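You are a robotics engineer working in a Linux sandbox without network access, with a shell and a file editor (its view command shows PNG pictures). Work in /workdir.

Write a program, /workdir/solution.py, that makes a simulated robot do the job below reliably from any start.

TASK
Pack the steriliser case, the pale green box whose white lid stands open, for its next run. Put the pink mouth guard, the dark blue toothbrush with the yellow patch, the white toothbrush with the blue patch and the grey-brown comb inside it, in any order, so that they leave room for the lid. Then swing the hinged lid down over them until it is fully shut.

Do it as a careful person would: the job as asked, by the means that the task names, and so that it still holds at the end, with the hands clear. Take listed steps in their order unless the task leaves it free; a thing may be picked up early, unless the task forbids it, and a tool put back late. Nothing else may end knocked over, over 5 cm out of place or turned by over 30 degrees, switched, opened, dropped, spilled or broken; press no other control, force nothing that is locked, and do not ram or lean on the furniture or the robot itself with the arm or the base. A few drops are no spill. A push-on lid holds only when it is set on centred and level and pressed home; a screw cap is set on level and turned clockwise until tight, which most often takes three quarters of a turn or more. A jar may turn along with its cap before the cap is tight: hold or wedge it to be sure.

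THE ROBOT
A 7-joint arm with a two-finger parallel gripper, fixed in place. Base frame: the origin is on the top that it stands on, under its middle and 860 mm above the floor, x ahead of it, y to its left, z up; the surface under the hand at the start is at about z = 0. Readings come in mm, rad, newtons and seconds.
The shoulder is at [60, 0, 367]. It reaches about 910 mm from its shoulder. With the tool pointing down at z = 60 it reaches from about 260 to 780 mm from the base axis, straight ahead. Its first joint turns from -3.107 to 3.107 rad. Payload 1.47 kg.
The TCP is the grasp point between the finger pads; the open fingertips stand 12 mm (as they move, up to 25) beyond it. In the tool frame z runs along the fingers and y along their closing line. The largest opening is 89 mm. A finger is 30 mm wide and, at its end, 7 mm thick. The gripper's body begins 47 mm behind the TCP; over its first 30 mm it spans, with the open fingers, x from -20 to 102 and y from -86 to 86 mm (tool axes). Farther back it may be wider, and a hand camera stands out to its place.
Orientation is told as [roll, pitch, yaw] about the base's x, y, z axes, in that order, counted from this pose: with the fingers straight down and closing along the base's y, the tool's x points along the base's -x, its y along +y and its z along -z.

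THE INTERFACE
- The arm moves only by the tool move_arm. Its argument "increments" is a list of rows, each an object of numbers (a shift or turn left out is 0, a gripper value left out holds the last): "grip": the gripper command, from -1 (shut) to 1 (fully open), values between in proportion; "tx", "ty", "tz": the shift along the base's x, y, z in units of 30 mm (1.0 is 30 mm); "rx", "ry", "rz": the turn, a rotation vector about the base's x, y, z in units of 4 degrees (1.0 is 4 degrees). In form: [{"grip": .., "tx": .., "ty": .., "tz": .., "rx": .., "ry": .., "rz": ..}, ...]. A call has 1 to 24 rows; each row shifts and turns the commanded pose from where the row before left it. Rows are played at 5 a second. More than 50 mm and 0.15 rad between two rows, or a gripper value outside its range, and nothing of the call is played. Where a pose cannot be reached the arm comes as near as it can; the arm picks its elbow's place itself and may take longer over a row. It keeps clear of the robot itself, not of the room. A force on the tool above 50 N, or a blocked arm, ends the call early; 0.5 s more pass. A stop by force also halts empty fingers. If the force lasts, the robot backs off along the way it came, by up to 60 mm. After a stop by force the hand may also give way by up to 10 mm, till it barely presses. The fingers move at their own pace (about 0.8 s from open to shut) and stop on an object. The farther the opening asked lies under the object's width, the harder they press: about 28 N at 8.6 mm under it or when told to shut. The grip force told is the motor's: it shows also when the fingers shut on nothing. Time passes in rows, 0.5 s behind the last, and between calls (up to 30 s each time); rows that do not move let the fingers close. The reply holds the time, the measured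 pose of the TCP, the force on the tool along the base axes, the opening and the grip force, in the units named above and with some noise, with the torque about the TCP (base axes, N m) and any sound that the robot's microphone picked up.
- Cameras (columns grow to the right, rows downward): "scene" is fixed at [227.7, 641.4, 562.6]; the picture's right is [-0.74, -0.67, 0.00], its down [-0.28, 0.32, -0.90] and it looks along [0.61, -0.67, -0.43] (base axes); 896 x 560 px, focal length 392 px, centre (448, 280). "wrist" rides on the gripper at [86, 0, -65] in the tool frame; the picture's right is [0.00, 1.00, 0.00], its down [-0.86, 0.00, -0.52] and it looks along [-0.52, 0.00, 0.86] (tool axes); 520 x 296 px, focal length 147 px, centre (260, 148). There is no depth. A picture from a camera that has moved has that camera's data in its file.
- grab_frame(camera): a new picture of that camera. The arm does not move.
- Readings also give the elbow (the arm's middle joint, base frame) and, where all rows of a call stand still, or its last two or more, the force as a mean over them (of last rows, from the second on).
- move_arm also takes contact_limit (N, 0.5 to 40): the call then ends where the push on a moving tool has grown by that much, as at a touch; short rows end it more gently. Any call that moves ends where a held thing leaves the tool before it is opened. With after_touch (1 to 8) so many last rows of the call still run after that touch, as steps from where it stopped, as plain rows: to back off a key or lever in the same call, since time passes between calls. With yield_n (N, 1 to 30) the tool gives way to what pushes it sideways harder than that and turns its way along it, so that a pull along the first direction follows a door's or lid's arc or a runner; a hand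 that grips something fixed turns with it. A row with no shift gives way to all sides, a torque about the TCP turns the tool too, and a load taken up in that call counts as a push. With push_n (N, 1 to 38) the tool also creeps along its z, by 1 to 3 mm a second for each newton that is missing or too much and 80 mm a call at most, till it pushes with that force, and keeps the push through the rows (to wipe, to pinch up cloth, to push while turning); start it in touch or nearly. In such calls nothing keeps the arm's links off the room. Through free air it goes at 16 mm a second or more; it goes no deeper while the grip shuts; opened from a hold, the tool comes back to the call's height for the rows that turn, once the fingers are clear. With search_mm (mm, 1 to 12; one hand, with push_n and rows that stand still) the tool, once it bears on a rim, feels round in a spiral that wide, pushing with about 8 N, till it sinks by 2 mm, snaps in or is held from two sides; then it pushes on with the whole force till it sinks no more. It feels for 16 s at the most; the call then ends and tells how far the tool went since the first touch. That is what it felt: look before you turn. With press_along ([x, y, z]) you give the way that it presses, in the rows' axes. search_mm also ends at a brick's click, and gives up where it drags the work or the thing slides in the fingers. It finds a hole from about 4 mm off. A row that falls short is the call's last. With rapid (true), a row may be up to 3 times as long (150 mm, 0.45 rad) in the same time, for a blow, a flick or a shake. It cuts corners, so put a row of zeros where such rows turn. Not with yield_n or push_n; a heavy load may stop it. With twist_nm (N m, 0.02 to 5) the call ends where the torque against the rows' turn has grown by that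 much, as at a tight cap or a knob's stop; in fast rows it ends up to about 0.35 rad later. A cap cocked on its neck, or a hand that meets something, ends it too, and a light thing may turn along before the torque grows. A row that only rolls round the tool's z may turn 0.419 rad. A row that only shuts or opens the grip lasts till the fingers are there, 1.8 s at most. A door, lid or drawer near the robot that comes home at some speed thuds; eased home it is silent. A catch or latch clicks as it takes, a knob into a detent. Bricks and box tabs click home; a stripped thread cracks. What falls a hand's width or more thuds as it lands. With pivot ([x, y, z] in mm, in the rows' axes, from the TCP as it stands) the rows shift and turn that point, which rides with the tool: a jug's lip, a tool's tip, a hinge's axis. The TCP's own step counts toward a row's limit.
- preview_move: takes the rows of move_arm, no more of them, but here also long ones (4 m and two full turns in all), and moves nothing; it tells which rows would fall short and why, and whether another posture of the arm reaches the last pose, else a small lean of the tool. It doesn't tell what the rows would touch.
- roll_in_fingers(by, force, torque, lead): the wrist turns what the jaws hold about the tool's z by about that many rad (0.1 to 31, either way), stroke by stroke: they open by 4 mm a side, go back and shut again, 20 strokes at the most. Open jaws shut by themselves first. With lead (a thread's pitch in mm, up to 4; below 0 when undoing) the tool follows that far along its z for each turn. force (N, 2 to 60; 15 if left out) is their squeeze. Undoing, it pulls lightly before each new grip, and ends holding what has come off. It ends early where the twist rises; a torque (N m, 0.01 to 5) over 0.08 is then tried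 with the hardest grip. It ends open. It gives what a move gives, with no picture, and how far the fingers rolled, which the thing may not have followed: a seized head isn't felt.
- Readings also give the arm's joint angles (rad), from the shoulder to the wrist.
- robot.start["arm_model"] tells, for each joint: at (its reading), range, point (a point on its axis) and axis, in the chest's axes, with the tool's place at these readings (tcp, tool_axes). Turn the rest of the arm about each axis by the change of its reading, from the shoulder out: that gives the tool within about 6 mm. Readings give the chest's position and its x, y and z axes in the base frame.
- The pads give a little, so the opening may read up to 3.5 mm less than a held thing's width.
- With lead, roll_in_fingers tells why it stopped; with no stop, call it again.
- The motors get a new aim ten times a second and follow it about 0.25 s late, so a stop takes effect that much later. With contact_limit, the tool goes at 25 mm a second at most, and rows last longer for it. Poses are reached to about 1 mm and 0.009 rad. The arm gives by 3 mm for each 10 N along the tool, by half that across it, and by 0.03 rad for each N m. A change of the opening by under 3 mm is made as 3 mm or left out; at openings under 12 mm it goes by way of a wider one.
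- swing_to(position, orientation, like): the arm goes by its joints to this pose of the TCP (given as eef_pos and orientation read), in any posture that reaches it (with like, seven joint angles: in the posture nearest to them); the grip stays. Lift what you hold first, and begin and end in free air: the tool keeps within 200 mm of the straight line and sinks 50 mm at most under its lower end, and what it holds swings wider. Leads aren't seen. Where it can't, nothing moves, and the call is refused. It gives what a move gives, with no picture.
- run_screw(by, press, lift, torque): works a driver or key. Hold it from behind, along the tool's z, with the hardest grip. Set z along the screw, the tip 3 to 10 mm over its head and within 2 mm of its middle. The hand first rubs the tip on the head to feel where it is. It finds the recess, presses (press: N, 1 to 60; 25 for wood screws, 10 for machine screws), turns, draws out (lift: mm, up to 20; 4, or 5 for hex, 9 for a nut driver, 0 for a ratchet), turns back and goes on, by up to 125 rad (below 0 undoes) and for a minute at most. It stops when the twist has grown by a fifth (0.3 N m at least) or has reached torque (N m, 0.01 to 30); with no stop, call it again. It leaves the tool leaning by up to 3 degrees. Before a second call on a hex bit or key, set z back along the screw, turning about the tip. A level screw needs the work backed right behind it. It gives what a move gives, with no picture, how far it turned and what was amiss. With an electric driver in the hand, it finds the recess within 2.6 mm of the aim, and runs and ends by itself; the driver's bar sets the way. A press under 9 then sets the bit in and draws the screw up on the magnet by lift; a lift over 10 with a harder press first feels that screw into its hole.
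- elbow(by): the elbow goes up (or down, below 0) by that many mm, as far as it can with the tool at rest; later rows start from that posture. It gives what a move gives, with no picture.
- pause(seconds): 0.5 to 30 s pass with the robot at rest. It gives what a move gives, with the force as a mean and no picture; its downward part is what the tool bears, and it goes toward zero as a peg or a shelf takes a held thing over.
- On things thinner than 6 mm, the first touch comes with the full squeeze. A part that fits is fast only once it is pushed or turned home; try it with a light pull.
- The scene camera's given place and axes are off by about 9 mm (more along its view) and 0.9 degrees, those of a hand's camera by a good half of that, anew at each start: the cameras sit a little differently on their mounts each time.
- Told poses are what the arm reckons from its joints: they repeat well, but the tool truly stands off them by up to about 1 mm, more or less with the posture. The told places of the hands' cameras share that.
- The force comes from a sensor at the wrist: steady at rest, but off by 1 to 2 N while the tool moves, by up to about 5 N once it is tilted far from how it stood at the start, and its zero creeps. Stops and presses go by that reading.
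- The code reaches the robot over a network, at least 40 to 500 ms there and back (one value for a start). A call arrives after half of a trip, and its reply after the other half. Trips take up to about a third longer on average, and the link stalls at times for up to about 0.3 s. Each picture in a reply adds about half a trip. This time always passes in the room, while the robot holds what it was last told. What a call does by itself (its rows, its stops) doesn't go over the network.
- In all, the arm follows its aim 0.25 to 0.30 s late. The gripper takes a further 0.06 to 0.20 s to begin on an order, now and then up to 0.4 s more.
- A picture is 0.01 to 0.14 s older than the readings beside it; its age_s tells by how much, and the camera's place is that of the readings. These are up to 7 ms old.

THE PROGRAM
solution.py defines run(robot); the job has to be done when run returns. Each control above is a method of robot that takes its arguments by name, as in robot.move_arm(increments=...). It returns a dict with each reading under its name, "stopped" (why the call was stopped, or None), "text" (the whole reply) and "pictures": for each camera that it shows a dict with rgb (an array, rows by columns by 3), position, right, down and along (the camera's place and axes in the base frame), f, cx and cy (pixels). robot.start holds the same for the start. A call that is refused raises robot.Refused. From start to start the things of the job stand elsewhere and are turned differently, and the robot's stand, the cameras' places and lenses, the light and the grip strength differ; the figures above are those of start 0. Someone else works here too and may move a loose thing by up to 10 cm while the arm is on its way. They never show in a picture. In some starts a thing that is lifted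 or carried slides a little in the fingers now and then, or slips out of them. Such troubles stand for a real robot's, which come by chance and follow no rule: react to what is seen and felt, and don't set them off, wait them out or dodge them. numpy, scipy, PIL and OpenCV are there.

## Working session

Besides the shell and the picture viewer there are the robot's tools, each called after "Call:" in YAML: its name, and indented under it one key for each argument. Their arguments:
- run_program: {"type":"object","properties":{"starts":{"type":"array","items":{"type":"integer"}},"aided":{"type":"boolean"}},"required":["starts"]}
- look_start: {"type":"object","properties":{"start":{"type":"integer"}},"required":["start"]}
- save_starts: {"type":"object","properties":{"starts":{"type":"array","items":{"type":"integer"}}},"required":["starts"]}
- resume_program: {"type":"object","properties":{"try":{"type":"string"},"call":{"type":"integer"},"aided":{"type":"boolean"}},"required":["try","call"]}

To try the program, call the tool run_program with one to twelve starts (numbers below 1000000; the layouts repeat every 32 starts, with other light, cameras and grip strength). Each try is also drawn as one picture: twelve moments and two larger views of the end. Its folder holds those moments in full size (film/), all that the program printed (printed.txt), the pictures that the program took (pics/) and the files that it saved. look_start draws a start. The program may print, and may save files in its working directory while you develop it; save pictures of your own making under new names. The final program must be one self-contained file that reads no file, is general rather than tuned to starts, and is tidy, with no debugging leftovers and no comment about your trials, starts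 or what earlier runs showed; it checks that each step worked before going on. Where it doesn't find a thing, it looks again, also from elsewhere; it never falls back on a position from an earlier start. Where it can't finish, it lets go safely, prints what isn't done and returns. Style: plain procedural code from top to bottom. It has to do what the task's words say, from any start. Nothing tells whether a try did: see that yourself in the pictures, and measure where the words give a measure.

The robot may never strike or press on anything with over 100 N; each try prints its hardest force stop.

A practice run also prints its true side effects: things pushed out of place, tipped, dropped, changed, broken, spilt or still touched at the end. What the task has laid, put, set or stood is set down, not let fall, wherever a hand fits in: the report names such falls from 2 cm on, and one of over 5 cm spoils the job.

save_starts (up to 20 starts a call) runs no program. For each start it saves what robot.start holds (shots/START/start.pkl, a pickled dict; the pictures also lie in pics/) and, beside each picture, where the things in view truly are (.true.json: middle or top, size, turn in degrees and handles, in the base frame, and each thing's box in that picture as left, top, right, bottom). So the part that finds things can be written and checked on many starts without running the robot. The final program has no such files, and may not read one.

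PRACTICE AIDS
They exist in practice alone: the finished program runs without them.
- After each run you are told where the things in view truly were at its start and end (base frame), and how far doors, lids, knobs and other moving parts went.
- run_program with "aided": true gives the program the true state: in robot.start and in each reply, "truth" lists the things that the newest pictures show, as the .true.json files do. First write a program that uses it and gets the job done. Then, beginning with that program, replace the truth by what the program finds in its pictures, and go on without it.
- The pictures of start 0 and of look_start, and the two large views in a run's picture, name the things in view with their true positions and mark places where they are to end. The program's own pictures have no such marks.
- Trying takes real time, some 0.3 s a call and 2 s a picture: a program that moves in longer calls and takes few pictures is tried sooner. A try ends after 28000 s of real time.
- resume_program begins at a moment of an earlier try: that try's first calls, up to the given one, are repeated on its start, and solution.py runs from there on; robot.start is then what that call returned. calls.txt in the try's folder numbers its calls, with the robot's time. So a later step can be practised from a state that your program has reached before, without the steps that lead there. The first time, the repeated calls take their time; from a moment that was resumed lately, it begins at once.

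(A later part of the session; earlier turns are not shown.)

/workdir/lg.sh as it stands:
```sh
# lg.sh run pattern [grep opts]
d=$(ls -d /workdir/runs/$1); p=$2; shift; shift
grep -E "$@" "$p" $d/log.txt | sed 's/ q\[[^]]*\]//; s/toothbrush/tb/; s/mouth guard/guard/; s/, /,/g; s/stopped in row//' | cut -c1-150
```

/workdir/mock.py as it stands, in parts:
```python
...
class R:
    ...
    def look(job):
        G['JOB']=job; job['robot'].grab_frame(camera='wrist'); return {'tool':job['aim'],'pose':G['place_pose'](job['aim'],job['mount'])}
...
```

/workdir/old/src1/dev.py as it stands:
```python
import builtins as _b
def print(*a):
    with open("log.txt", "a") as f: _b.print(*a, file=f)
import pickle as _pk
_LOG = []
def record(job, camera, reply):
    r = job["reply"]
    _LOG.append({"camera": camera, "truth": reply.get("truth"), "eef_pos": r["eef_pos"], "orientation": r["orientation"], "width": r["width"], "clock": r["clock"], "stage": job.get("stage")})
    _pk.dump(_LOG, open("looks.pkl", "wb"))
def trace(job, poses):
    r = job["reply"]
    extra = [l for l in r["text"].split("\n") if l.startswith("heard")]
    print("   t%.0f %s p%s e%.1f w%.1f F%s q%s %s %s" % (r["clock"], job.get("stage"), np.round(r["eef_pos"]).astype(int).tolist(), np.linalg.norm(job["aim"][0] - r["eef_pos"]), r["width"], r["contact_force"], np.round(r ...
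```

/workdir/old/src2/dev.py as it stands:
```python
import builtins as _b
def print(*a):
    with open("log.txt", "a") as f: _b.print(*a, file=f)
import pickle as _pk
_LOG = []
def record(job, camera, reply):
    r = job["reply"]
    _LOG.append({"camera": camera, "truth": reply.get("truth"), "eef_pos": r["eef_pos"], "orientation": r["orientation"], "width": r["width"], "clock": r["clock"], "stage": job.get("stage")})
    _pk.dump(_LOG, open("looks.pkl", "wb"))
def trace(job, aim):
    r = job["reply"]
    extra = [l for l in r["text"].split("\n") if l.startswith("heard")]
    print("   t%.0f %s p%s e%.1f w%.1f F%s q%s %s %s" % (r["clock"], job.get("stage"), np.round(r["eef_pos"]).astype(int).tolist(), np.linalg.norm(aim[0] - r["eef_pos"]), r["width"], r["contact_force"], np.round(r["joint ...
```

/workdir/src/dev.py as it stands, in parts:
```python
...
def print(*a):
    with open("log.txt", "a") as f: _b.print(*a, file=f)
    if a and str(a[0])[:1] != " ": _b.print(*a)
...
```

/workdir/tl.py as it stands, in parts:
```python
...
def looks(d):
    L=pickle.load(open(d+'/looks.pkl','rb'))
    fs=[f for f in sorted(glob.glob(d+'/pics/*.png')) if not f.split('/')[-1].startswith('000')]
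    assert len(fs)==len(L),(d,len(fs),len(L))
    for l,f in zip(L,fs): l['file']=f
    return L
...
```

```bash
cd /workdir; sh lg.sh 014_start70 'guard' | cut -c1-130 | grep -v "lost guard p" | head -70
```

```text
  see#6 hover: guard 0.16 [195,-76,6] [171,0,0] err [-3,-4,0] t0
  grasp guard ([6.0,-4.0],45,0,32,0,18) 47.6 twist -117
   t208 hover guard p[408,-274,266] e0.7 w75.6 F[0.4,0.3,0.2]  
   t211 hover guard p[274,-10,190] e0.4 w75.6 F[1.0,0.1,-0.7]  
  see#14 hover: guard 0.22 [195,-83,6] [-177,0,0] err [-4,4,0] t0
  grasp guard ([-6.0,-4.0],135,0,-24,0,15) 31.3 twist -12
   t216 hover guard p[212,-88,190] e1.5 w75.6 F[0.6,-0.8,0.4]  
  see#15 hover: guard 0.22 [192,-79,6] [173,0,0] err [-1,-1,0] t0
  grasp guard ([-9.0,-2.0],150,0,-16,0,14) 50.7 twist -8
   t219 near guard p[212,-88,190] e0.4 w72.5 F[0.6,-0.7,-0.2]  
   t220 near guard p[207,-82,190] e0.7 w72.5 F[0.6,-0.4,0.2]  
   t226 near guard p[208,-82,57] e0.9 w72.5 F[0.5,-0.4,-0.1]  
  see#16 near: guard 0.23 [188,-77,6] [171,0,0] err [3,-1,0] t0
  grasp guard ([-9.0,-2.0],150,0,-24,0,15) 45.9 twist -10
   t228 near guard p[209,-86,57] e0.9 w72.5 F[1.1,-0.5,0.2]  
  see#17 near: guard 0.20 [188,-77,6] [173,0,0] err [3,-2,0] t0
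  grasp guard ([-9.0,-2.0],150,0,-24,0,17) 45.9 twist -8
   t233 grasp guard p[197,-76,28] e0.6 w72.5 F[-0.2,-0.8,-0.2]  
   t234 grasp guard p[198,-78,31] e3.7 w15.6 F[0.4,-1.9,3.8]  STOP  1: the force on the tool passed its limit at 50 N (the reading
   t236 grasp guard p[197,-77,31] e3.7 w72.0 F[0.3,-0.5,0.0]  
   t238 grasp guard p[211,-88,71] e4.3 w72.0 F[0.2,-0.5,0.0]  
  RETRY guard
  see#18 lost: guard 0.34 [204,-74,6] [164,0,0] err [-2,7,0] t0
  grasp guard ([6.0,-4.0],45,0,32,0,29) 31.3 twist -126
   t247 hover guard p[187,-177,192] e0.9 w76.0 F[-0.4,-0.7,0.4]  
   t250 hover guard p[218,-57,190] e0.9 w76.0 F[1.2,-0.3,-0.2]  
  see#19 hover: guard 0.36 [204,-73,6] [162,0,0] err [-2,6,0] t0
  grasp guard ([6.0,-4.0],45,0,32,0,28) 28.8 twist -128
   t259 near guard p[218,-58,57] e1.0 w76.0 F[1.4,-0.5,-0.7]  
  see#20 near: guard 0.34 [148,-107,14] [165,-1,-7] err [-3,0,8] t0
  no grasp guard 4
  RETRY guard
  see#21 lost: guard 0.31 [144,-106,6] [160,0,0] err [1,1,0] t0
  no grasp guard 2
  RETRY guard
  see#22 lost: guard 0.35 [145,-106,6] [164,0,0] err [0,1,0] t0
  no grasp guard 2
  RETRY guard
  see#23 lost: guard 0.34 [145,-107,7] [165,0,2] err [0,2,0] t0
  grasp guard ([-9.0,-2.0],150,3,32,3,4) 99.8 twist -176
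   t282 hover guard p[174,-142,190] e0.1 w72.0 F[0.3,-0.7,0.6]  
   t289 hover guard p[234,-174,190] e1.2 w72.0 F[0.6,-1.0,-0.2]  
  see#24 hover: guard 0.28 [145,-109,6] [175,0,0] err [-1,4,0] t0
  no grasp guard 8
  RETRY guard
  see#25 lost: guard 0.30 [145,-107,7] [165,0,2] err [-1,2,1] t0
  grasp guard ([-9.0,-2.0],150,3,32,3,4) 98.9 twist -176
   t305 hover guard p[174,-144,190] e0.9 w72.0 F[0.7,-0.4,0.4]  
   t311 hover guard p[236,-173,190] e1.2 w72.0 F[0.0,-0.9,0.1]  
  see#26 hover: guard 0.27 [145,-109,6] [174,0,0] err [-1,4,0] t0
  no grasp guard 6
  RETRY guard
  no grasp guard 6
  RETRY guard
  see#27 lost: guard 0.36 [145,-106,6] [162,0,0] err [0,1,0] t0
  no grasp guard 2
  RETRY guard
  see#28 lost: guard 0.34 [144,-106,6] [163,0,0] err [0,1,0] t0
  no grasp guard 2
  RETRY guard
  see#29 lost: guard 0.34 [144,-106,6] [163,0,1] err [0,1,0] t0
  no grasp guard 2
  RETRY guard
  see#30 lost: guard 0.34 [144,-106,6] [163,0,0] err [0,1,0] t0
  no grasp guard 2
  RETRY guard
  see#31 lost: guard 0.34 [144,-106,7] [162,0,2] err [0,1,1] t0
  no grasp guard 2
  RETRY guard
Not done: the guard is not in the case.
```

```bash
cd /workdir && cat > plug.py <<'E'
from tl import *
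for d in sys.argv[1:]:
    last=None; print(d)
    for i,l in enumerate(looks('runs/'+d)):
        T={t['name']:t for t in l['truth']}
        if 'UV steriliser plug' in T:
            p=T['UV steriliser plug']; v=(p['centre'],p['tilt'],T.get('UV steriliser cord',{}).get('centre'),[T.get('UV steriliser',{}).get(k) for k in('centre','yaw')],T.get('UV steriliser lid',{}).get('now'))
            print(' ',i,int(l['clock']),l['stage'],v if v!=last else ''); last=v
            if p['tilt']>40: break
E
./py plug.py 014_start66 014_start76; sh lg.sh 014_start76 'comb|height' | cut -c1-130 | sed -n 10,30p
```

```text
014_start66
  0 5 survey ([423.0, 45.0, 22.0], 3, [448.0, 86.0, 19.0], [[457.0, 161.0, 38.0], 128.0], 104.3)
  1 9 case 
  4 54 carry comb 
  5 71 case ([377.0, 34.0, 29.0], 158, [449.0, 83.0, 18.0], [[458.0, 162.0, 38.0], 129.0], 105.0)
014_start76
  0 6 survey ([422.0, -4.0, 22.0], 7, [446.0, 34.0, 19.0], [[458.0, 109.0, 38.0], 127.0], 103.7)
  1 10 case 
  4 60 carry comb 
  5 79 case ([371.0, -16.0, 29.0], 155, [445.0, 30.0, 17.0], [[457.0, 109.0, 38.0], 127.0], 105.0)
  grasp comb ([0.0,0.0],0,3,0,0,167) -4.6 twist 81
   t38 grasp comb p[364,462,26] e0.2 w48.0 F[-0.1,-0.1,0.2]  
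   t40 grasp comb p[365,461,26] e0.6 w30.0 F[0.2,-0.2,0.2]  
   t42 grasp comb p[365,461,66] e0.9 w30.0 F[-0.2,-0.3,-0.4]  
  release comb (0,0,0,[-0.0,-7.0,44.0],5,25,3)
   t45 carry comb p[365,461,131] e0.6 w30.0 F[0.0,-0.3,-0.3]  
   t57 carry comb p[455,192,131] e0.9 w30.0 F[-0.2,0.1,-0.5]  
   t61 carry comb p[478,125,132] e1.9 w30.0 F[-0.4,0.0,-0.2]  
  see#4 carry: comb 0.00 [476,128,109] [-53,-1,-1] err [0,1,0] t2
  release comb (0,0,0,[-4.0,-7.0,44.0],5,25,3)
   t66 lower comb p[467,110,59] e0.7 w30.0 F[-0.4,-0.1,0.0]  
   t71 lower comb p[466,110,47] e4.3 w30.0 F[-0.3,-0.2,0.6]  TOUCH
   t72 lower comb p[466,110,47] e9.0 w30.0 F[-0.3,0.1,0.4]  TOUCH
  height 0.0
   t74 lower comb p[466,110,47] e0.0 w38.8 F[-0.4,-0.2,0.2]  
   t76 lower comb p[480,124,131] e0.7 w38.8 F[-0.1,-0.3,-0.1]  
  see#5 laid: comb 0.16 [465,111,25] [-54,0,0] err [2,0,1] t2
  height 5.6
  height 11.7
  height 17.7
```

```bash
cd /workdir
sh lg.sh 014_start90 'see|slipped|RETRY|STOP|height|no grasp|grasp .* w(0|1[0-9])\.' | cut -c1-112 | sed -n 14,80p; for r in 95 91 85; do echo $r; sh lg.sh 014_start$r 'slipped|RETRY|STOP' -B2 -A1 | cut -c1-125; done
```

```text
  see#7 carry: comb 0.00 [493,-189,106] [-98,0,0] err [-1,0,0] t0
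  height -0.5
  see#8 case: case 0.66 [521,-193,1] [263.7,0.1,0.6,99.2] err [0,1,1] -0.9
  see#8 laid: comb 0.26 [511,-193,22] [-98,0,0] err [-1,-1,1] t0
  see#9 hover: blue tb 0.33 [590,-52,6] [0,0,0] err [-2,-3,0] t90
  see#10 near: blue tb 0.24 [588,-54,6] [-1,0,0] err [-4,-5,0] t90
   t114 grasp blue tb p[644,-54,29] e0.4 w10.8 F[0.6,0.1,0.1]  
   t116 grasp blue tb p[656,-56,69] e0.9 w0.0 F[0.3,0.0,0.2]  STOP  6: the held thing left the tool; the command
The blue tb slipped out of the fingers.
  RETRY blue tb
  see#11 lost: blue tb 0.34 [606,-55,6] [1,0,0] err [-1,-3,0] t90
  see#12 hover: blue tb 0.44 [606,-55,6] [0,0,0] err [-2,-3,0] t90
  see#13 near: blue tb 0.38 [615,-57,14] [-1,-2,0] err [8,-5,8] t90
  see#14 near: blue tb 0.39 [622,-58,17] [0,-2,0] err [15,-6,11] t90
  see#15 near: blue tb 0.39 [614,-57,14] [-1,-2,0] err [7,-5,8] t90
  see#16 near: blue tb 0.39 [611,-58,12] [-1,-2,0] err [4,-6,6] t90
   t163 grasp blue tb p[667,-58,27] e0.4 w10.8 F[0.2,0.2,0.0]  
   t166 grasp blue tb p[673,-58,68] e0.7 w10.8 F[0.0,0.2,-0.3]  
  see#17 carry: blue tb 0.00 [499,-191,119] [-99,-7,16] err [4,-7,6] t95
  height -0.5
  see#18 case: case 0.64 [521,-192,1] [263.8,0.2,0.2,99.1] err [-1,0,1] -1.1
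  see#18 laid: blue tb 0.50 [545,-194,25] [-98,0,0] err [0,-4,1] t90
  see#19 hover: white tb 0.22 [556,11,6] [0,0,0] err [-3,-2,0] t90
  see#20 near: white tb 0.21 [556,11,6] [0,0,0] err [-3,-2,0] t90
   t218 grasp white tb p[568,10,25] e0.5 w11.2 F[-0.3,0.1,0.0]  
   t220 grasp white tb p[567,10,65] e0.7 w11.2 F[-0.2,0.2,-0.3]  
   t223 carry white tb p[567,10,129] e126.2 w0.0 F[-0.3,-0.1,-0.2]  STOP  1: the held thing left the tool; the c
The white tb slipped out of the fingers.
  RETRY white tb
  see#21 lost: white tb 0.34 [529,-38,6] [5,0,0] err [-3,4,0] t90
  see#22 near: white tb 0.37 [529,-39,6] [5,0,0] err [-4,3,0] t90
   t252 grasp white tb p[541,-33,34] e4.0 w0.0 F[-0.2,0.4,5.6]  
  RETRY white tb
  see#23 lost: white tb 0.36 [532,-40,6] [6,0,0] err [-2,4,0] t90
  see#24 hover: white tb 0.34 [530,-41,6] [6,0,0] err [-3,4,0] t90
  see#25 near: white tb 0.36 [527,-42,6] [6,0,0] err [-6,3,0] t90
  see#26 near: white tb 0.37 [530,-42,6] [6,0,0] err [-4,3,0] t90
   t294 grasp white tb p[570,-31,29] e1.0 w10.4 F[0.0,0.1,-0.2]  
   t295 grasp white tb p[570,-26,51] e18.9 w0.0 F[0.3,0.4,-0.6]  STOP  4: the held thing left the tool; the comm
The white tb slipped out of the fingers.
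  RETRY white tb
  see#27 lost: white tb 0.33 [529,-39,6] [5,0,0] err [-3,4,0] t90
  see#28 hover: white tb 0.36 [530,-40,6] [5,0,0] err [-3,4,0] t90
  see#29 near: white tb 0.36 [527,-41,6] [5,0,0] err [-6,3,0] t90
  see#30 near: white tb 0.35 [527,-41,6] [5,0,0] err [-6,3,0] t90
   t336 grasp white tb p[553,-35,37] e3.3 w0.0 F[2.2,0.4,2.7]  
  RETRY white tb
  see#31 lost: white tb 0.36 [531,-54,6] [9,0,0] err [-5,1,0] t87
  see#32 hover: white tb 0.36 [533,-54,6] [9,0,0] err [-3,0,0] t87
  see#33 near: white tb 0.18 [528,-52,6] [9,0,0] err [-7,3,0] t87
   t383 carry white tb p[500,33,136] e126.6 w0.0 F[0.2,0.0,-0.5] ['heard: thud'] STOP  14: the held thing left t
The white tb slipped out of the fingers.
  RETRY white tb
  see#34 lost: white tb 0.31 [595,62,6] [-112,0,0] err [2,-5,0] t90
  see#35 hover: white tb 0.35 [595,60,6] [-112,0,0] err [4,-3,0] t90
  see#36 near: white tb 0.30 [595,59,6] [-112,0,0] err [5,-3,0] t90
   t417 grasp white tb p[591,48,26] e0.3 w11.2 F[0.2,0.0,-0.1]  
   t420 grasp white tb p[590,48,66] e0.5 w11.2 F[-0.2,0.3,-0.6]  
  see#37 carry: white tb 0.00 [496,-191,109] [-96,0,0] err [5,-4,0] t90
  height 5.6
  see#38 case: case 0.65 [519,-194,0] [262.5,-0.0,0.1,100.3] err [1,-1,0] 0.1
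  see#38 laid: white tb 0.33 [513,-191,28] [-96,-4,0] err [3,-4,0] t90
  see#39 hover: guard 0.23 [286,13,6] [16,0,0] err [1,-2,0] t0
  see#40 near: guard 0.19 [281,16,6] [19,0,0] err [-3,2,0] t0
  see#41 near: guard 0.18 [282,16,6] [19,0,0] err [-2,2,0] t0
  see#42 carry: guard 0.00 [482,-217,112] [82,-2,-5] err [-2,3,0] t6
  height 14.6
95
   t105 grasp blue tb p[505,-47,34] e0.6 w30.0 F[0.2,-0.4,0.1]  
   t106 grasp blue tb p[504,-39,70] e1.2 w30.0 F[-0.2,-0.5,0.3]  
  RETRY blue tb
   t108 lost blue tb p[494,-53,190] e0.9 w30.0 F[-0.1,-0.3,0.5]  
--
   t144 grasp blue tb p[486,-47,35] e3.6 w30.0 F[-0.1,-0.8,0.3]  
   t145 grasp blue tb p[479,-39,72] e0.7 w30.0 F[0.0,-0.6,-0.2]  
  RETRY blue tb
   t147 lost blue tb p[494,-53,190] e1.2 w30.0 F[-0.2,0.1,0.4]  
91
  way [[457.0,568.0,139.0],[460.0,155.0,139.0],[460.0,155.0,139.0],[460.0,155.0,139.0]]
   t36 carry comb p[457,568,139] e0.6 w30.0 F[-0.1,0.0,0.2]  
   t48 carry comb p[460,278,140] e1.1 w0.0 F[0.1,0.1,0.0]  STOP  24: the held thing left the tool; the commanded pose is now 
The comb slipped out of the fingers.
   t50 carry comb p[459,301,139] e0.4 w0.0 F[0.0,-0.2,0.1]  
  RETRY comb
   t52 lost comb p[458,274,190] e0.5 w0.0 F[0.1,0.2,-0.2]  
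--
  see#12 case: case 0.63 [478,136,0] [231.4,-0.0,0.2,101.0] err [-1,-2,0] 0.8
  see#12 laid: blue tb 0.26 [499,139,54] [53,-12,0] err [16,4,24] t91
  RETRY blue tb
   t177 lost blue tb p[500,140,190] e0.7 w88.8 F[0.1,-0.1,0.1]  
--
  see#17 case: case 0.62 [478,136,0] [231.5,0.0,0.4,101.0] err [-1,-2,0] 0.8
  see#17 laid: white tb 0.14 [485,124,65] [51,16,0] err [-12,-29,33] t90
  RETRY white tb
   t237 lost white tb p[484,124,189] e1.3 w88.8 F[0.0,0.2,0.1]  
85
  way [[149.0,291.0,136.0],[537.0,121.0,136.0],[537.0,121.0,136.0],[537.0,121.0,136.0]]
   t60 carry comb p[148,290,136] e0.6 w30.0 F[0.4,-0.1,0.0]  
   t72 carry comb p[394,183,136] e31.2 w0.0 F[-0.3,-0.1,0.1] ['heard: thud'] STOP  22: the held thing left the tool; the comm
The comb slipped out of the fingers.
   t73 carry comb p[376,191,136] e0.6 w0.0 F[0.0,-0.1,0.3]  
  RETRY comb
   t76 lost comb p[388,165,190] e0.6 w0.0 F[-0.3,-0.3,0.3]  
```

```bash
cd /workdir && cat mk.sh && wc -l src/* && cat src/a_head.py
```

```text
# mk.sh [final | extra dev file]
cd /workdir/src
if [ "$1" = final ]; then cat a_head.py b_arm.py c1_match.py c2_see.py d_task.py | grep -v '# DEV$' > ../solution.py
else cat a_head.py dev.py b_arm.py c1_match.py c2_see.py d_task.py $1 > ../solution.py; fi
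  220 src/a_head.py
  150 src/b_arm.py
  306 src/c1_match.py
  142 src/c2_see.py
   49 src/c_truth.py
  364 src/d_task.py
   31 src/dev.py
 1262 total
"""Pack the steriliser case with the comb, two toothbrushes and the mouth guard, then shut its lid.

Lengths are in mm and angles in rad. A pose is (position, 3x3 axes), in the base frame unless told otherwise.
"""
import itertools

import cv2
import numpy as np
from scipy.spatial.transform import Rotation

DEG = np.pi / 180
X, Y, Z = np.eye(3)
ORIGIN = (np.zeros(3), np.eye(3))

# The case, in its own frame: origin under its middle, x along it, y toward the hinge.
CASE_HALF = np.array([115., 65.])
RIM_Z, FLOOR_Z, WALL = 70., 18., 6.
HINGE = np.array([0., 67., 73.])
LID_REACH, LID_THICK = 143., 7.
SHUT_Z = 85.  # the top of the shut lid lies below this

# The things in packing order: half sizes along their own x and y, height, place in the case,
# and how well a picture has to match for the thing to count as seen.
THINGS = {
    "comb": {"half": (65, 15), "height": 6, "slot": (0, -10), "sure": 0.72},
    "blue toothbrush": {"half": (83, 6), "height": 12, "slot": (0, 19), "sure": 0.56},
    "white toothbrush": {"half": (86, 6), "height": 12, "slot": (0, -12), "sure": 0.62},
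    "mouth guard": {"half": (30, 21), "height": 12, "slot": (25, 0), "sure": 0.57},
}

OPEN = 89.
PAD = 20 * Z     # where the fingers hold a thing, in the tool's frame
CLEAR_Z = 190.   # from here up the fingers pass over whatever stands about
TRAVEL_Z = 265.  # and from here up over the open lid


class Unfinished(Exception):
    """The job can't be taken any further."""


# ---------------------------------------------------------------- geometry

def turn(vector):
    return cv2.Rodrigues(np.asarray(vector, float))[0]


def unit(vector):
    return vector / np.maximum(np.linalg.norm(vector, axis=-1, keepdims=True), 1e-9)


def score_of(found):
    return found[0]


def place_points(pose, points):
    return pose[0] + np.asarray(points, float) @ pose[1].T


def local_points(pose, points):
    return (np.asarray(points, float) - pose[0]) @ pose[1]


def place_pose(frame, pose):
    return place_points(frame, pose[0]), frame[1] @ pose[1]


def local_pose(frame, pose):
    return local_points(frame, pose[0]), frame[1].T @ pose[1]


def apart(first, second):
    """How far two poses differ, a turn counting as the arc that it makes at about 70 mm."""
    return np.linalg.norm(first[0] - second[0]) + 50 * np.linalg.norm(first[1] - second[1])


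def tool_axes(heading, pitch=0., roll=0.):
    """Fingers down with the camera toward heading; pitch raises the camera, roll raises one finger."""
    return turn(Z * heading) @ np.diag([1., -1., -1.]) @ turn(Y * pitch) @ turn(X * roll)


def at_height(pose, z):
    return np.array([pose[0][0], pose[0][1], z]), pose[1]


def backed_off(pose, z):
    """The pose drawn back along the fingers to the height z."""
    return pose[0] + pose[1][:, 2] * (z - pose[0][2]) / pose[1][2, 2], pose[1]


def lid_pose(case):
    """The lid's frame: origin on the hinge, its underside in the plane z = 0, its free edge toward -y."""
    return place_pose(case["pose"], (HINGE, turn(-X * case["lid"])))


def in_case(job, pose):
    return place_pose(job["case"]["pose"], pose)


def within_walls(job, points):
    return bool(np.all(np.abs(local_points(job["case"]["pose"], points)[..., :2]) < CASE_HALF))


def bearing(job, point):
    """The direction of a point from the arm's first axis."""
    return np.arctan2(point[1] - job["shoulder"][1], point[0] - job["shoulder"][0])


def lean_of(pose):
    """The rotation vector that tips the fingers from straight down into this pose."""
    x, y, z = pose[1][:, 2]
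    return unit(np.array([y, -x, 0.])) * np.arctan2(np.hypot(x, y), -z)


def twist_of(job, pose):
    """How far the camera is turned from facing away from the robot; the last joint ends near half a turn."""
    level = pose[1][:, 0] @ turn(lean_of(pose)) @ turn(Z * bearing(job, pose[0]))
    return np.arctan2(level[1], level[0])


# ---------------------------------------------------------------- room for the hand

def tip_reach(opening):
    """How far the fingertips stand beyond the TCP."""
    return np.interp(opening, [0, 20, 40, 60, 75, 89], [24.6, 25.2, 24.3, 21.2, 17.4, 12.3])


def box_points(low, high, spacing):
    spans = [np.linspace(a, b, int(np.ceil((b - a) / spacing)) + 1) for a, b in zip(low, high)]
    points = np.array(list(itertools.product(*spans)))
    return points[((points == low) | (points == high)).any(axis=1)]


def finger_boxes(opening):
    """One finger and its linkage, from the tip back, as low and high corners in the tool's frame."""
    tip, gap = tip_reach(opening), opening / 2
    knuckle = np.interp(opening, [0, 20, 40, 89], [57, 65, 72, 86])
    return [((-15, gap, tip - 15), (15, gap + 7, tip)),
            ((-15, gap, tip - 40), (15, gap + 14, tip - 15)),
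            ((-15, gap, tip - 49), (15, gap + 20, tip - 41)),
            ((-15, gap, tip - 62), (15, gap + 24, tip - 49)),
            ((-15, gap + 24, -70), (15, knuckle - 10, tip - 62)),
            ((-15, knuckle - 10, -70), (15, knuckle, tip - 70))]


def hand_points(opening):
    """Points on the fingers, the gripper's body and its camera, in the tool's frame."""
    body = [((-20, -55, -80), (20, 55, -47)), ((-36, -52, -150), (36, 52, -80)),
            ((-58, -20, -130), (-36, 20, -85)), ((68, -15, -105), (102, 15, -57)),
            ((-40, -40, -250), (40, 40, -150))]
    finger = np.vstack([box_points(low, high, 16.) for low, high in finger_boxes(opening)])
    return np.vstack([finger, finger * [1, -1, 1]] + [box_points(low, high, 25.) for low, high in body])


def wrist_of(job, pose):
    """Where the forearm ends: behind the hand and set off toward the robot."""
    along = pose[1][:, 2]
    outward = unit((pose[0] - job["shoulder"]) * [1, 1, 0])
    return pose[0] - 247 * along - 76 * unit(outward - along * (outward @ along))


def arm_points(job, pose, load):
    """The points that ride with the tool, and points under the wrist and forearm, in the base frame."""
    wrist = wrist_of(job, pose)
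    forearm = wrist + np.arange(0, 151, 30)[:, None] * unit(job["shoulder"] + 200 * Z - wrist)
    around = 45 * unit(np.array([(x, y, -z) for x in (-1, 0, 1) for y in (-1, 0, 1) for z in (0.2, 1)]))
    return np.vstack([place_points(pose, load), *(forearm[:, None] + around)])


def awkwardness(job, pose):
    """A cost that grows as the arm nears full stretch, folds up tight or runs out of wrist turn."""
    wrist = wrist_of(job, pose) - job["shoulder"]
    outward = unit((pose[0] - job["shoulder"]) * [1, 1, 0])
    twist = abs(twist_of(job, pose))
    return (max(0., np.linalg.norm(wrist) - 618) + 0.6 * max(0., 165 - wrist @ outward)
            + 0.5 * max(0., twist / DEG - 135) + twist)


def case_boxes(case):
    """The case's walls, lamp tubes, start button and lid, each as (pose, low corner, high corner)."""
    x, y = CASE_HALF
    parts = [((-x, -y, 0), (x, WALL - y, RIM_Z)), ((-x, y - WALL, 0), (x, y, RIM_Z)),
             ((-x, -y, 0), (WALL - x, y, RIM_Z)), ((x - WALL, -y, 0), (x, y, RIM_Z)),
             ((-90, -y, 48), (90, -49, 56)), ((-90, 49, 48), (90, y, 56)),
             ((33, -y - 8, 24), (57, -y, 46))]
    lid = (lid_pose(case), (-x, -LID_REACH, 0), (x, 0, LID_THICK))
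    return [(case["pose"], low, high) for low, high in parts] + [lid]


def fixed_boxes(job):
    """The plate that the arm is bolted to and, once it is found, the case."""
    plate = (ORIGIN, (-165, -140, 78), (138, 225, 100))
    return [plate] + (case_boxes(job["case"]) if job["case"] else [])


def thing_box(name, pose):
    x, y = THINGS[name]["half"]
    return pose, (-x, -y, 0), (x, y, THINGS[name]["height"])


def thing_points(name, pose):
    return place_points(pose, box_points(*thing_box(name, pose)[1:], 15.))


def clearance(points, boxes):
    """The least distance from the points to the boxes, below 0 where a point is inside one."""
    least = np.inf
    for pose, low, high in boxes:
        local = local_points(pose, points)
        outside = np.maximum(np.array(low) - local, local - np.array(high))
        distance = np.linalg.norm(np.maximum(outside, 0), axis=-1) + np.minimum(outside.max(axis=-1), 0)
        least = np.minimum(least, distance.min(axis=-1))
    return least


def in_sight(job, tool, points):
    """Whether the hand's camera has a free line to all the points when the tool stands at that pose."""
    camera = place_points(tool, job["mount"][0])
    return clearance(np.vstack(np.linspace(points, camera, 40)[2:]), fixed_boxes(job)) > 2
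```

```bash
cd /workdir && cat src/dev.py src/b_arm.py
```

```text
import builtins as _b
def print(*a):
    with open("log.txt", "a") as f: _b.print(*a, file=f)
    if a and str(a[0])[:1] != " ": _b.print(*a)
import pickle as _pk
_LOG = []; _T = {}
class spy:
    def __init__(s, robot): s.robot = robot; s.job = None
    def __getattr__(s, k): return getattr(s.robot, k)
    def grab_frame(s, camera):
        reply = s.robot.grab_frame(camera=camera); r = s.job["reply"]
        _LOG.append({"camera": camera, "truth": reply.get("truth"), "eef_pos": r["eef_pos"], "orientation": r["orientation"], "width": r["width"], "clock": r["clock"], "stage": s.job.get("stage"),
                     "job": _pk.loads(_pk.dumps({k: v for k, v in s.job.items() if k not in ("robot", "reply")}))})
        _T.clear()
        for t in reply.get("truth") or []:
            _T[("white toothbrush" if t["size"][2] > 170 else "blue toothbrush") if t["name"] == "toothbrush" else t["name"]] = t
        _pk.dump(_LOG, open("looks.pkl", "wb"))
        return reply
def report(job, name, margin, pose):
    c = place_points(pose, THINGS[name]["height"] / 2 * Z); st = state_of(pose)
    err = "err %s t%d" % (((c - _T[name]["centre"]) @ pose[1]).round().astype(int).tolist(), _T[name]["tilt"]) if name in _T else ""
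    print("  see#%d %s: %s %.2f %s %s %s" % (len(_LOG) - 1, job.get("stage").split()[0], name, margin, c.round().astype(int).tolist(), (st[3:] / DEG).round().astype(int).tolist(), err))
def report_case(job, score, case):
    st = case["state"]; err = ""
    if "UV steriliser" in _T and "UV steriliser lid" in _T:
        err = "err %s %.1f" % (((place_points(case["pose"], 35 * Z) - _T["UV steriliser"]["centre"]) @ case["pose"][1]).round().astype(int).tolist(), st[6] / DEG - _T["UV steriliser lid"]["now"])
    print("  see#%d %s: case %.2f %s %s %s" % (len(_LOG) - 1, job.get("stage"), score, st[:3].round().astype(int).tolist(), (st[3:] / DEG).round(1).tolist(), err))
def trace(job, aim):
    r = job["reply"]
    extra = [l for l in r["text"].split("\n") if l.startswith("heard")]
    print("   t%.0f %s p%s e%.1f w%.1f F%s q%s %s %s" % (r["clock"], job.get("stage"), np.round(r["eef_pos"]).astype(int).tolist(), np.linalg.norm(aim[0] - r["eef_pos"]), r["width"], r["contact_force"], np.round(r["joint angles"], 1).tolist(), extra or "", ("TOUCH" if "as much as was asked" in r["stopped"] else "STOP " + r["stopped"][:160]) if r["stopped"] else ""))
# ---------------------------------------------------------------- moving the arm

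def measured_pose(reply):
    axes = Rotation.from_euler("xyz", reply["orientation"]).as_matrix() @ tool_axes(np.pi)
    return np.array(reply["eef_pos"], float), axes


def path_through(job, goals, step, swing=7.5 * DEG):
    """Poses on straight lines through the goals, turning the way that keeps the last joint in its range."""
    poses = [job["aim"]]
    for goal in goals:
        start, end = [np.r_[pose[0], lean_of(pose), bearing(job, pose[0]) + twist_of(job, pose)]
                      for pose in (poses[-1], goal)]
        change = end - start
        steps = max(np.linalg.norm(change[:3]) / step, np.linalg.norm(change[3:] * [1.3, 1.3, 0, 1]) / swing)
        states = np.linspace(start, end, int(steps + 1.99))[1:]
        poses += [(state[:3], turn(state[3:6]) @ tool_axes(state[6])) for state in states]
    return poses


def rows_along(poses):
    rows = []
    for before, after in zip(poses, poses[1:]):
        spin = Rotation.from_matrix(after[1] @ before[1].T).as_rotvec()
        values = np.r_[(after[0] - before[0]) / 30, spin / (4 * DEG)]
        rows.append(dict(zip(("tx", "ty", "tz", "rx", "ry", "rz"), map(float, values))))
    return rows


def follow_load(job, reached):
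    """Keep track of where a held thing is. False if it has just slipped out."""
    held, stopped = job["held"], job["reply"]["stopped"] or ""
    if not held:
        return True
    gripped = job["reply"]["width"] > 0.55 * held["width"]
    if gripped or stopped:
        job["seen"][held["name"]] = place_pose(reached, held["pose"])
    if not gripped or "left the tool" in stopped:
        print(f"The {held['name']} slipped out of the fingers.")
        job["held"] = None
    return bool(job["held"])


def move(job, goals, step=40., **limits):
    """Go through the goals, at most step mm a row. True if the arm got there, False if something stopped it."""
    poses = path_through(job, goals, step)
    rows = rows_along(poses)
    for first in range(0, len(rows), 24):
        job["reply"] = job["robot"].move_arm(increments=rows[first:first + 24], **limits)
        aim, reached = poses[min(first + 24, len(rows))], measured_pose(job["reply"])
        trace(job, aim)  # DEV
        if not follow_load(job, reached) or job["reply"]["stopped"] or apart(aim, reached) > 10:
            job["aim"] = reached
            return False
        # Rows add up small errors, so the tally of the aim is drawn toward what the arm reports.
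        job["aim"] = (aim[0] + reached[0]) / 2, Rotation.from_matrix([aim[1], reached[1]]).mean().as_matrix()
    return True


def creep(job, goal):
    """Creep toward the goal. True if the tool met something on the way, twice at the same place."""
    touch = None
    for _ in range(8):
        if move(job, [goal], 0.7, contact_limit=0.9):
            return False
        if "as was asked" not in (job["reply"]["stopped"] or "") or touch and apart(touch, job["aim"]) < 1.5:
            break
        touch = job["aim"]
    return True


def set_grip(job, opening):
    """Drive the jaws to an opening and tell where they came to rest."""
    if abs(job["reply"]["width"] - opening) > 3:
        job["reply"] = job["robot"].move_arm(increments=[{"grip": float(2 * min(opening, OPEN) / OPEN - 1)}] * 2)
        trace(job, job["aim"])  # DEV
    return job["reply"]["width"]


def swing_to(job, pose):
    """Swing to a pose in the plain posture: elbow up and the whole arm in one upright plane."""
    angles = Rotation.from_matrix(pose[1] @ tool_axes(np.pi).T).as_euler("xyz")
    like = [float(bearing(job, pose[0])), -0.2, 0., 2.1, 0., 1.3, float(-twist_of(job, pose))]
    try:
        job["reply"] = job["robot"].swing_to(position=pose[0].tolist(), orientation=angles.tolist(), like=like)
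    except job["robot"].Refused:
        print("   swing refused", __import__("sys").exc_info()[1])  # DEV
        return False
    trace(job, pose)  # DEV
    job["aim"] = measured_pose(job["reply"])
    return not job["reply"]["stopped"]


def can_follow(job, goals):
    """Ask the robot whether its joints and its own body allow this way."""
    try:
        reply = job["robot"].preview_move(increments=rows_along(path_through(job, goals, 130., 30 * DEG)))
    except job["robot"].Refused:
        print("   preview refused", __import__("sys").exc_info()[1])  # DEV
        return False
    if "would fall short" in reply: print("   preview:", reply["text"][:150])  # DEV
    return "would fall short" not in reply


def ways_over(job, goal, heights, detours=([],)):
    """Ways that rise to one of the heights, cross, and come down on the goal, upright or along the fingers."""
    ways = []
    for z, detour in itertools.product(np.unique(np.maximum(heights, goal[0][2])), detours):
        for rise, sink in itertools.product((backed_off, at_height), repeat=2):
            if (rise is backed_off or job["aim"][1][2, 2] > -0.998) and (sink is backed_off or goal[1][2, 2] > -0.998):
                ways.append([rise(job["aim"], max(z, job["aim"][0][2])), *[at_height(pose, z) for pose in detour],
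                             sink(goal, z), sink(goal, np.clip(CLEAR_Z, goal[0][2], z)), goal])
    return ways


def first_clear(job, ways, load):
    """The first of the ways to one goal that keeps hand and load off the case and that the arm can follow."""
    def gap(poses):
        return clearance(np.vstack([arm_points(job, pose, load) for pose in poses]), fixed_boxes(job))

    wanted = min(15., gap([job["aim"], ways[0][-1]]) - 1)
    tight = []
    for way in ways:
        room = gap(path_through(job, way, 18.))
        if room > wanted and can_follow(job, way):
            return way
        if min(3., wanted - 3) < room <= wanted:
            tight.append((room, way))
    return next((way for _, way in sorted(tight, key=score_of, reverse=True) if can_follow(job, way)), None)


def travel(job, way, step=35.):
    """Follow a way, slowly and by feel where the hand is low among things. After a touch it draws back."""
    poses = path_through(job, way, step)
    legs = zip(poses, poses[1:])
    for low, stretch in itertools.groupby(legs, lambda leg: leg[1][0][2] < min(CLEAR_Z - 3, leg[0][0][2] + 5)):
        goals = [end for _, end in stretch]
        if not (move(job, goals, 15., contact_limit=4.5) if low else move(job, goals, step)):
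            passed = int(np.argmin([apart(job["aim"], pose) for pose in poses]))
            move(job, [poses[max(passed - 1, 0)]], 10.)
            return False
    return True


def go_over(job, goal):
    """Take the hand over everything to a high pose. True if it got there."""
    way = first_clear(job, ways_over(job, goal, (CLEAR_Z, TRAVEL_Z)), hand_points(job["reply"]["width"]))
    return bool(way) and travel(job, way)
```

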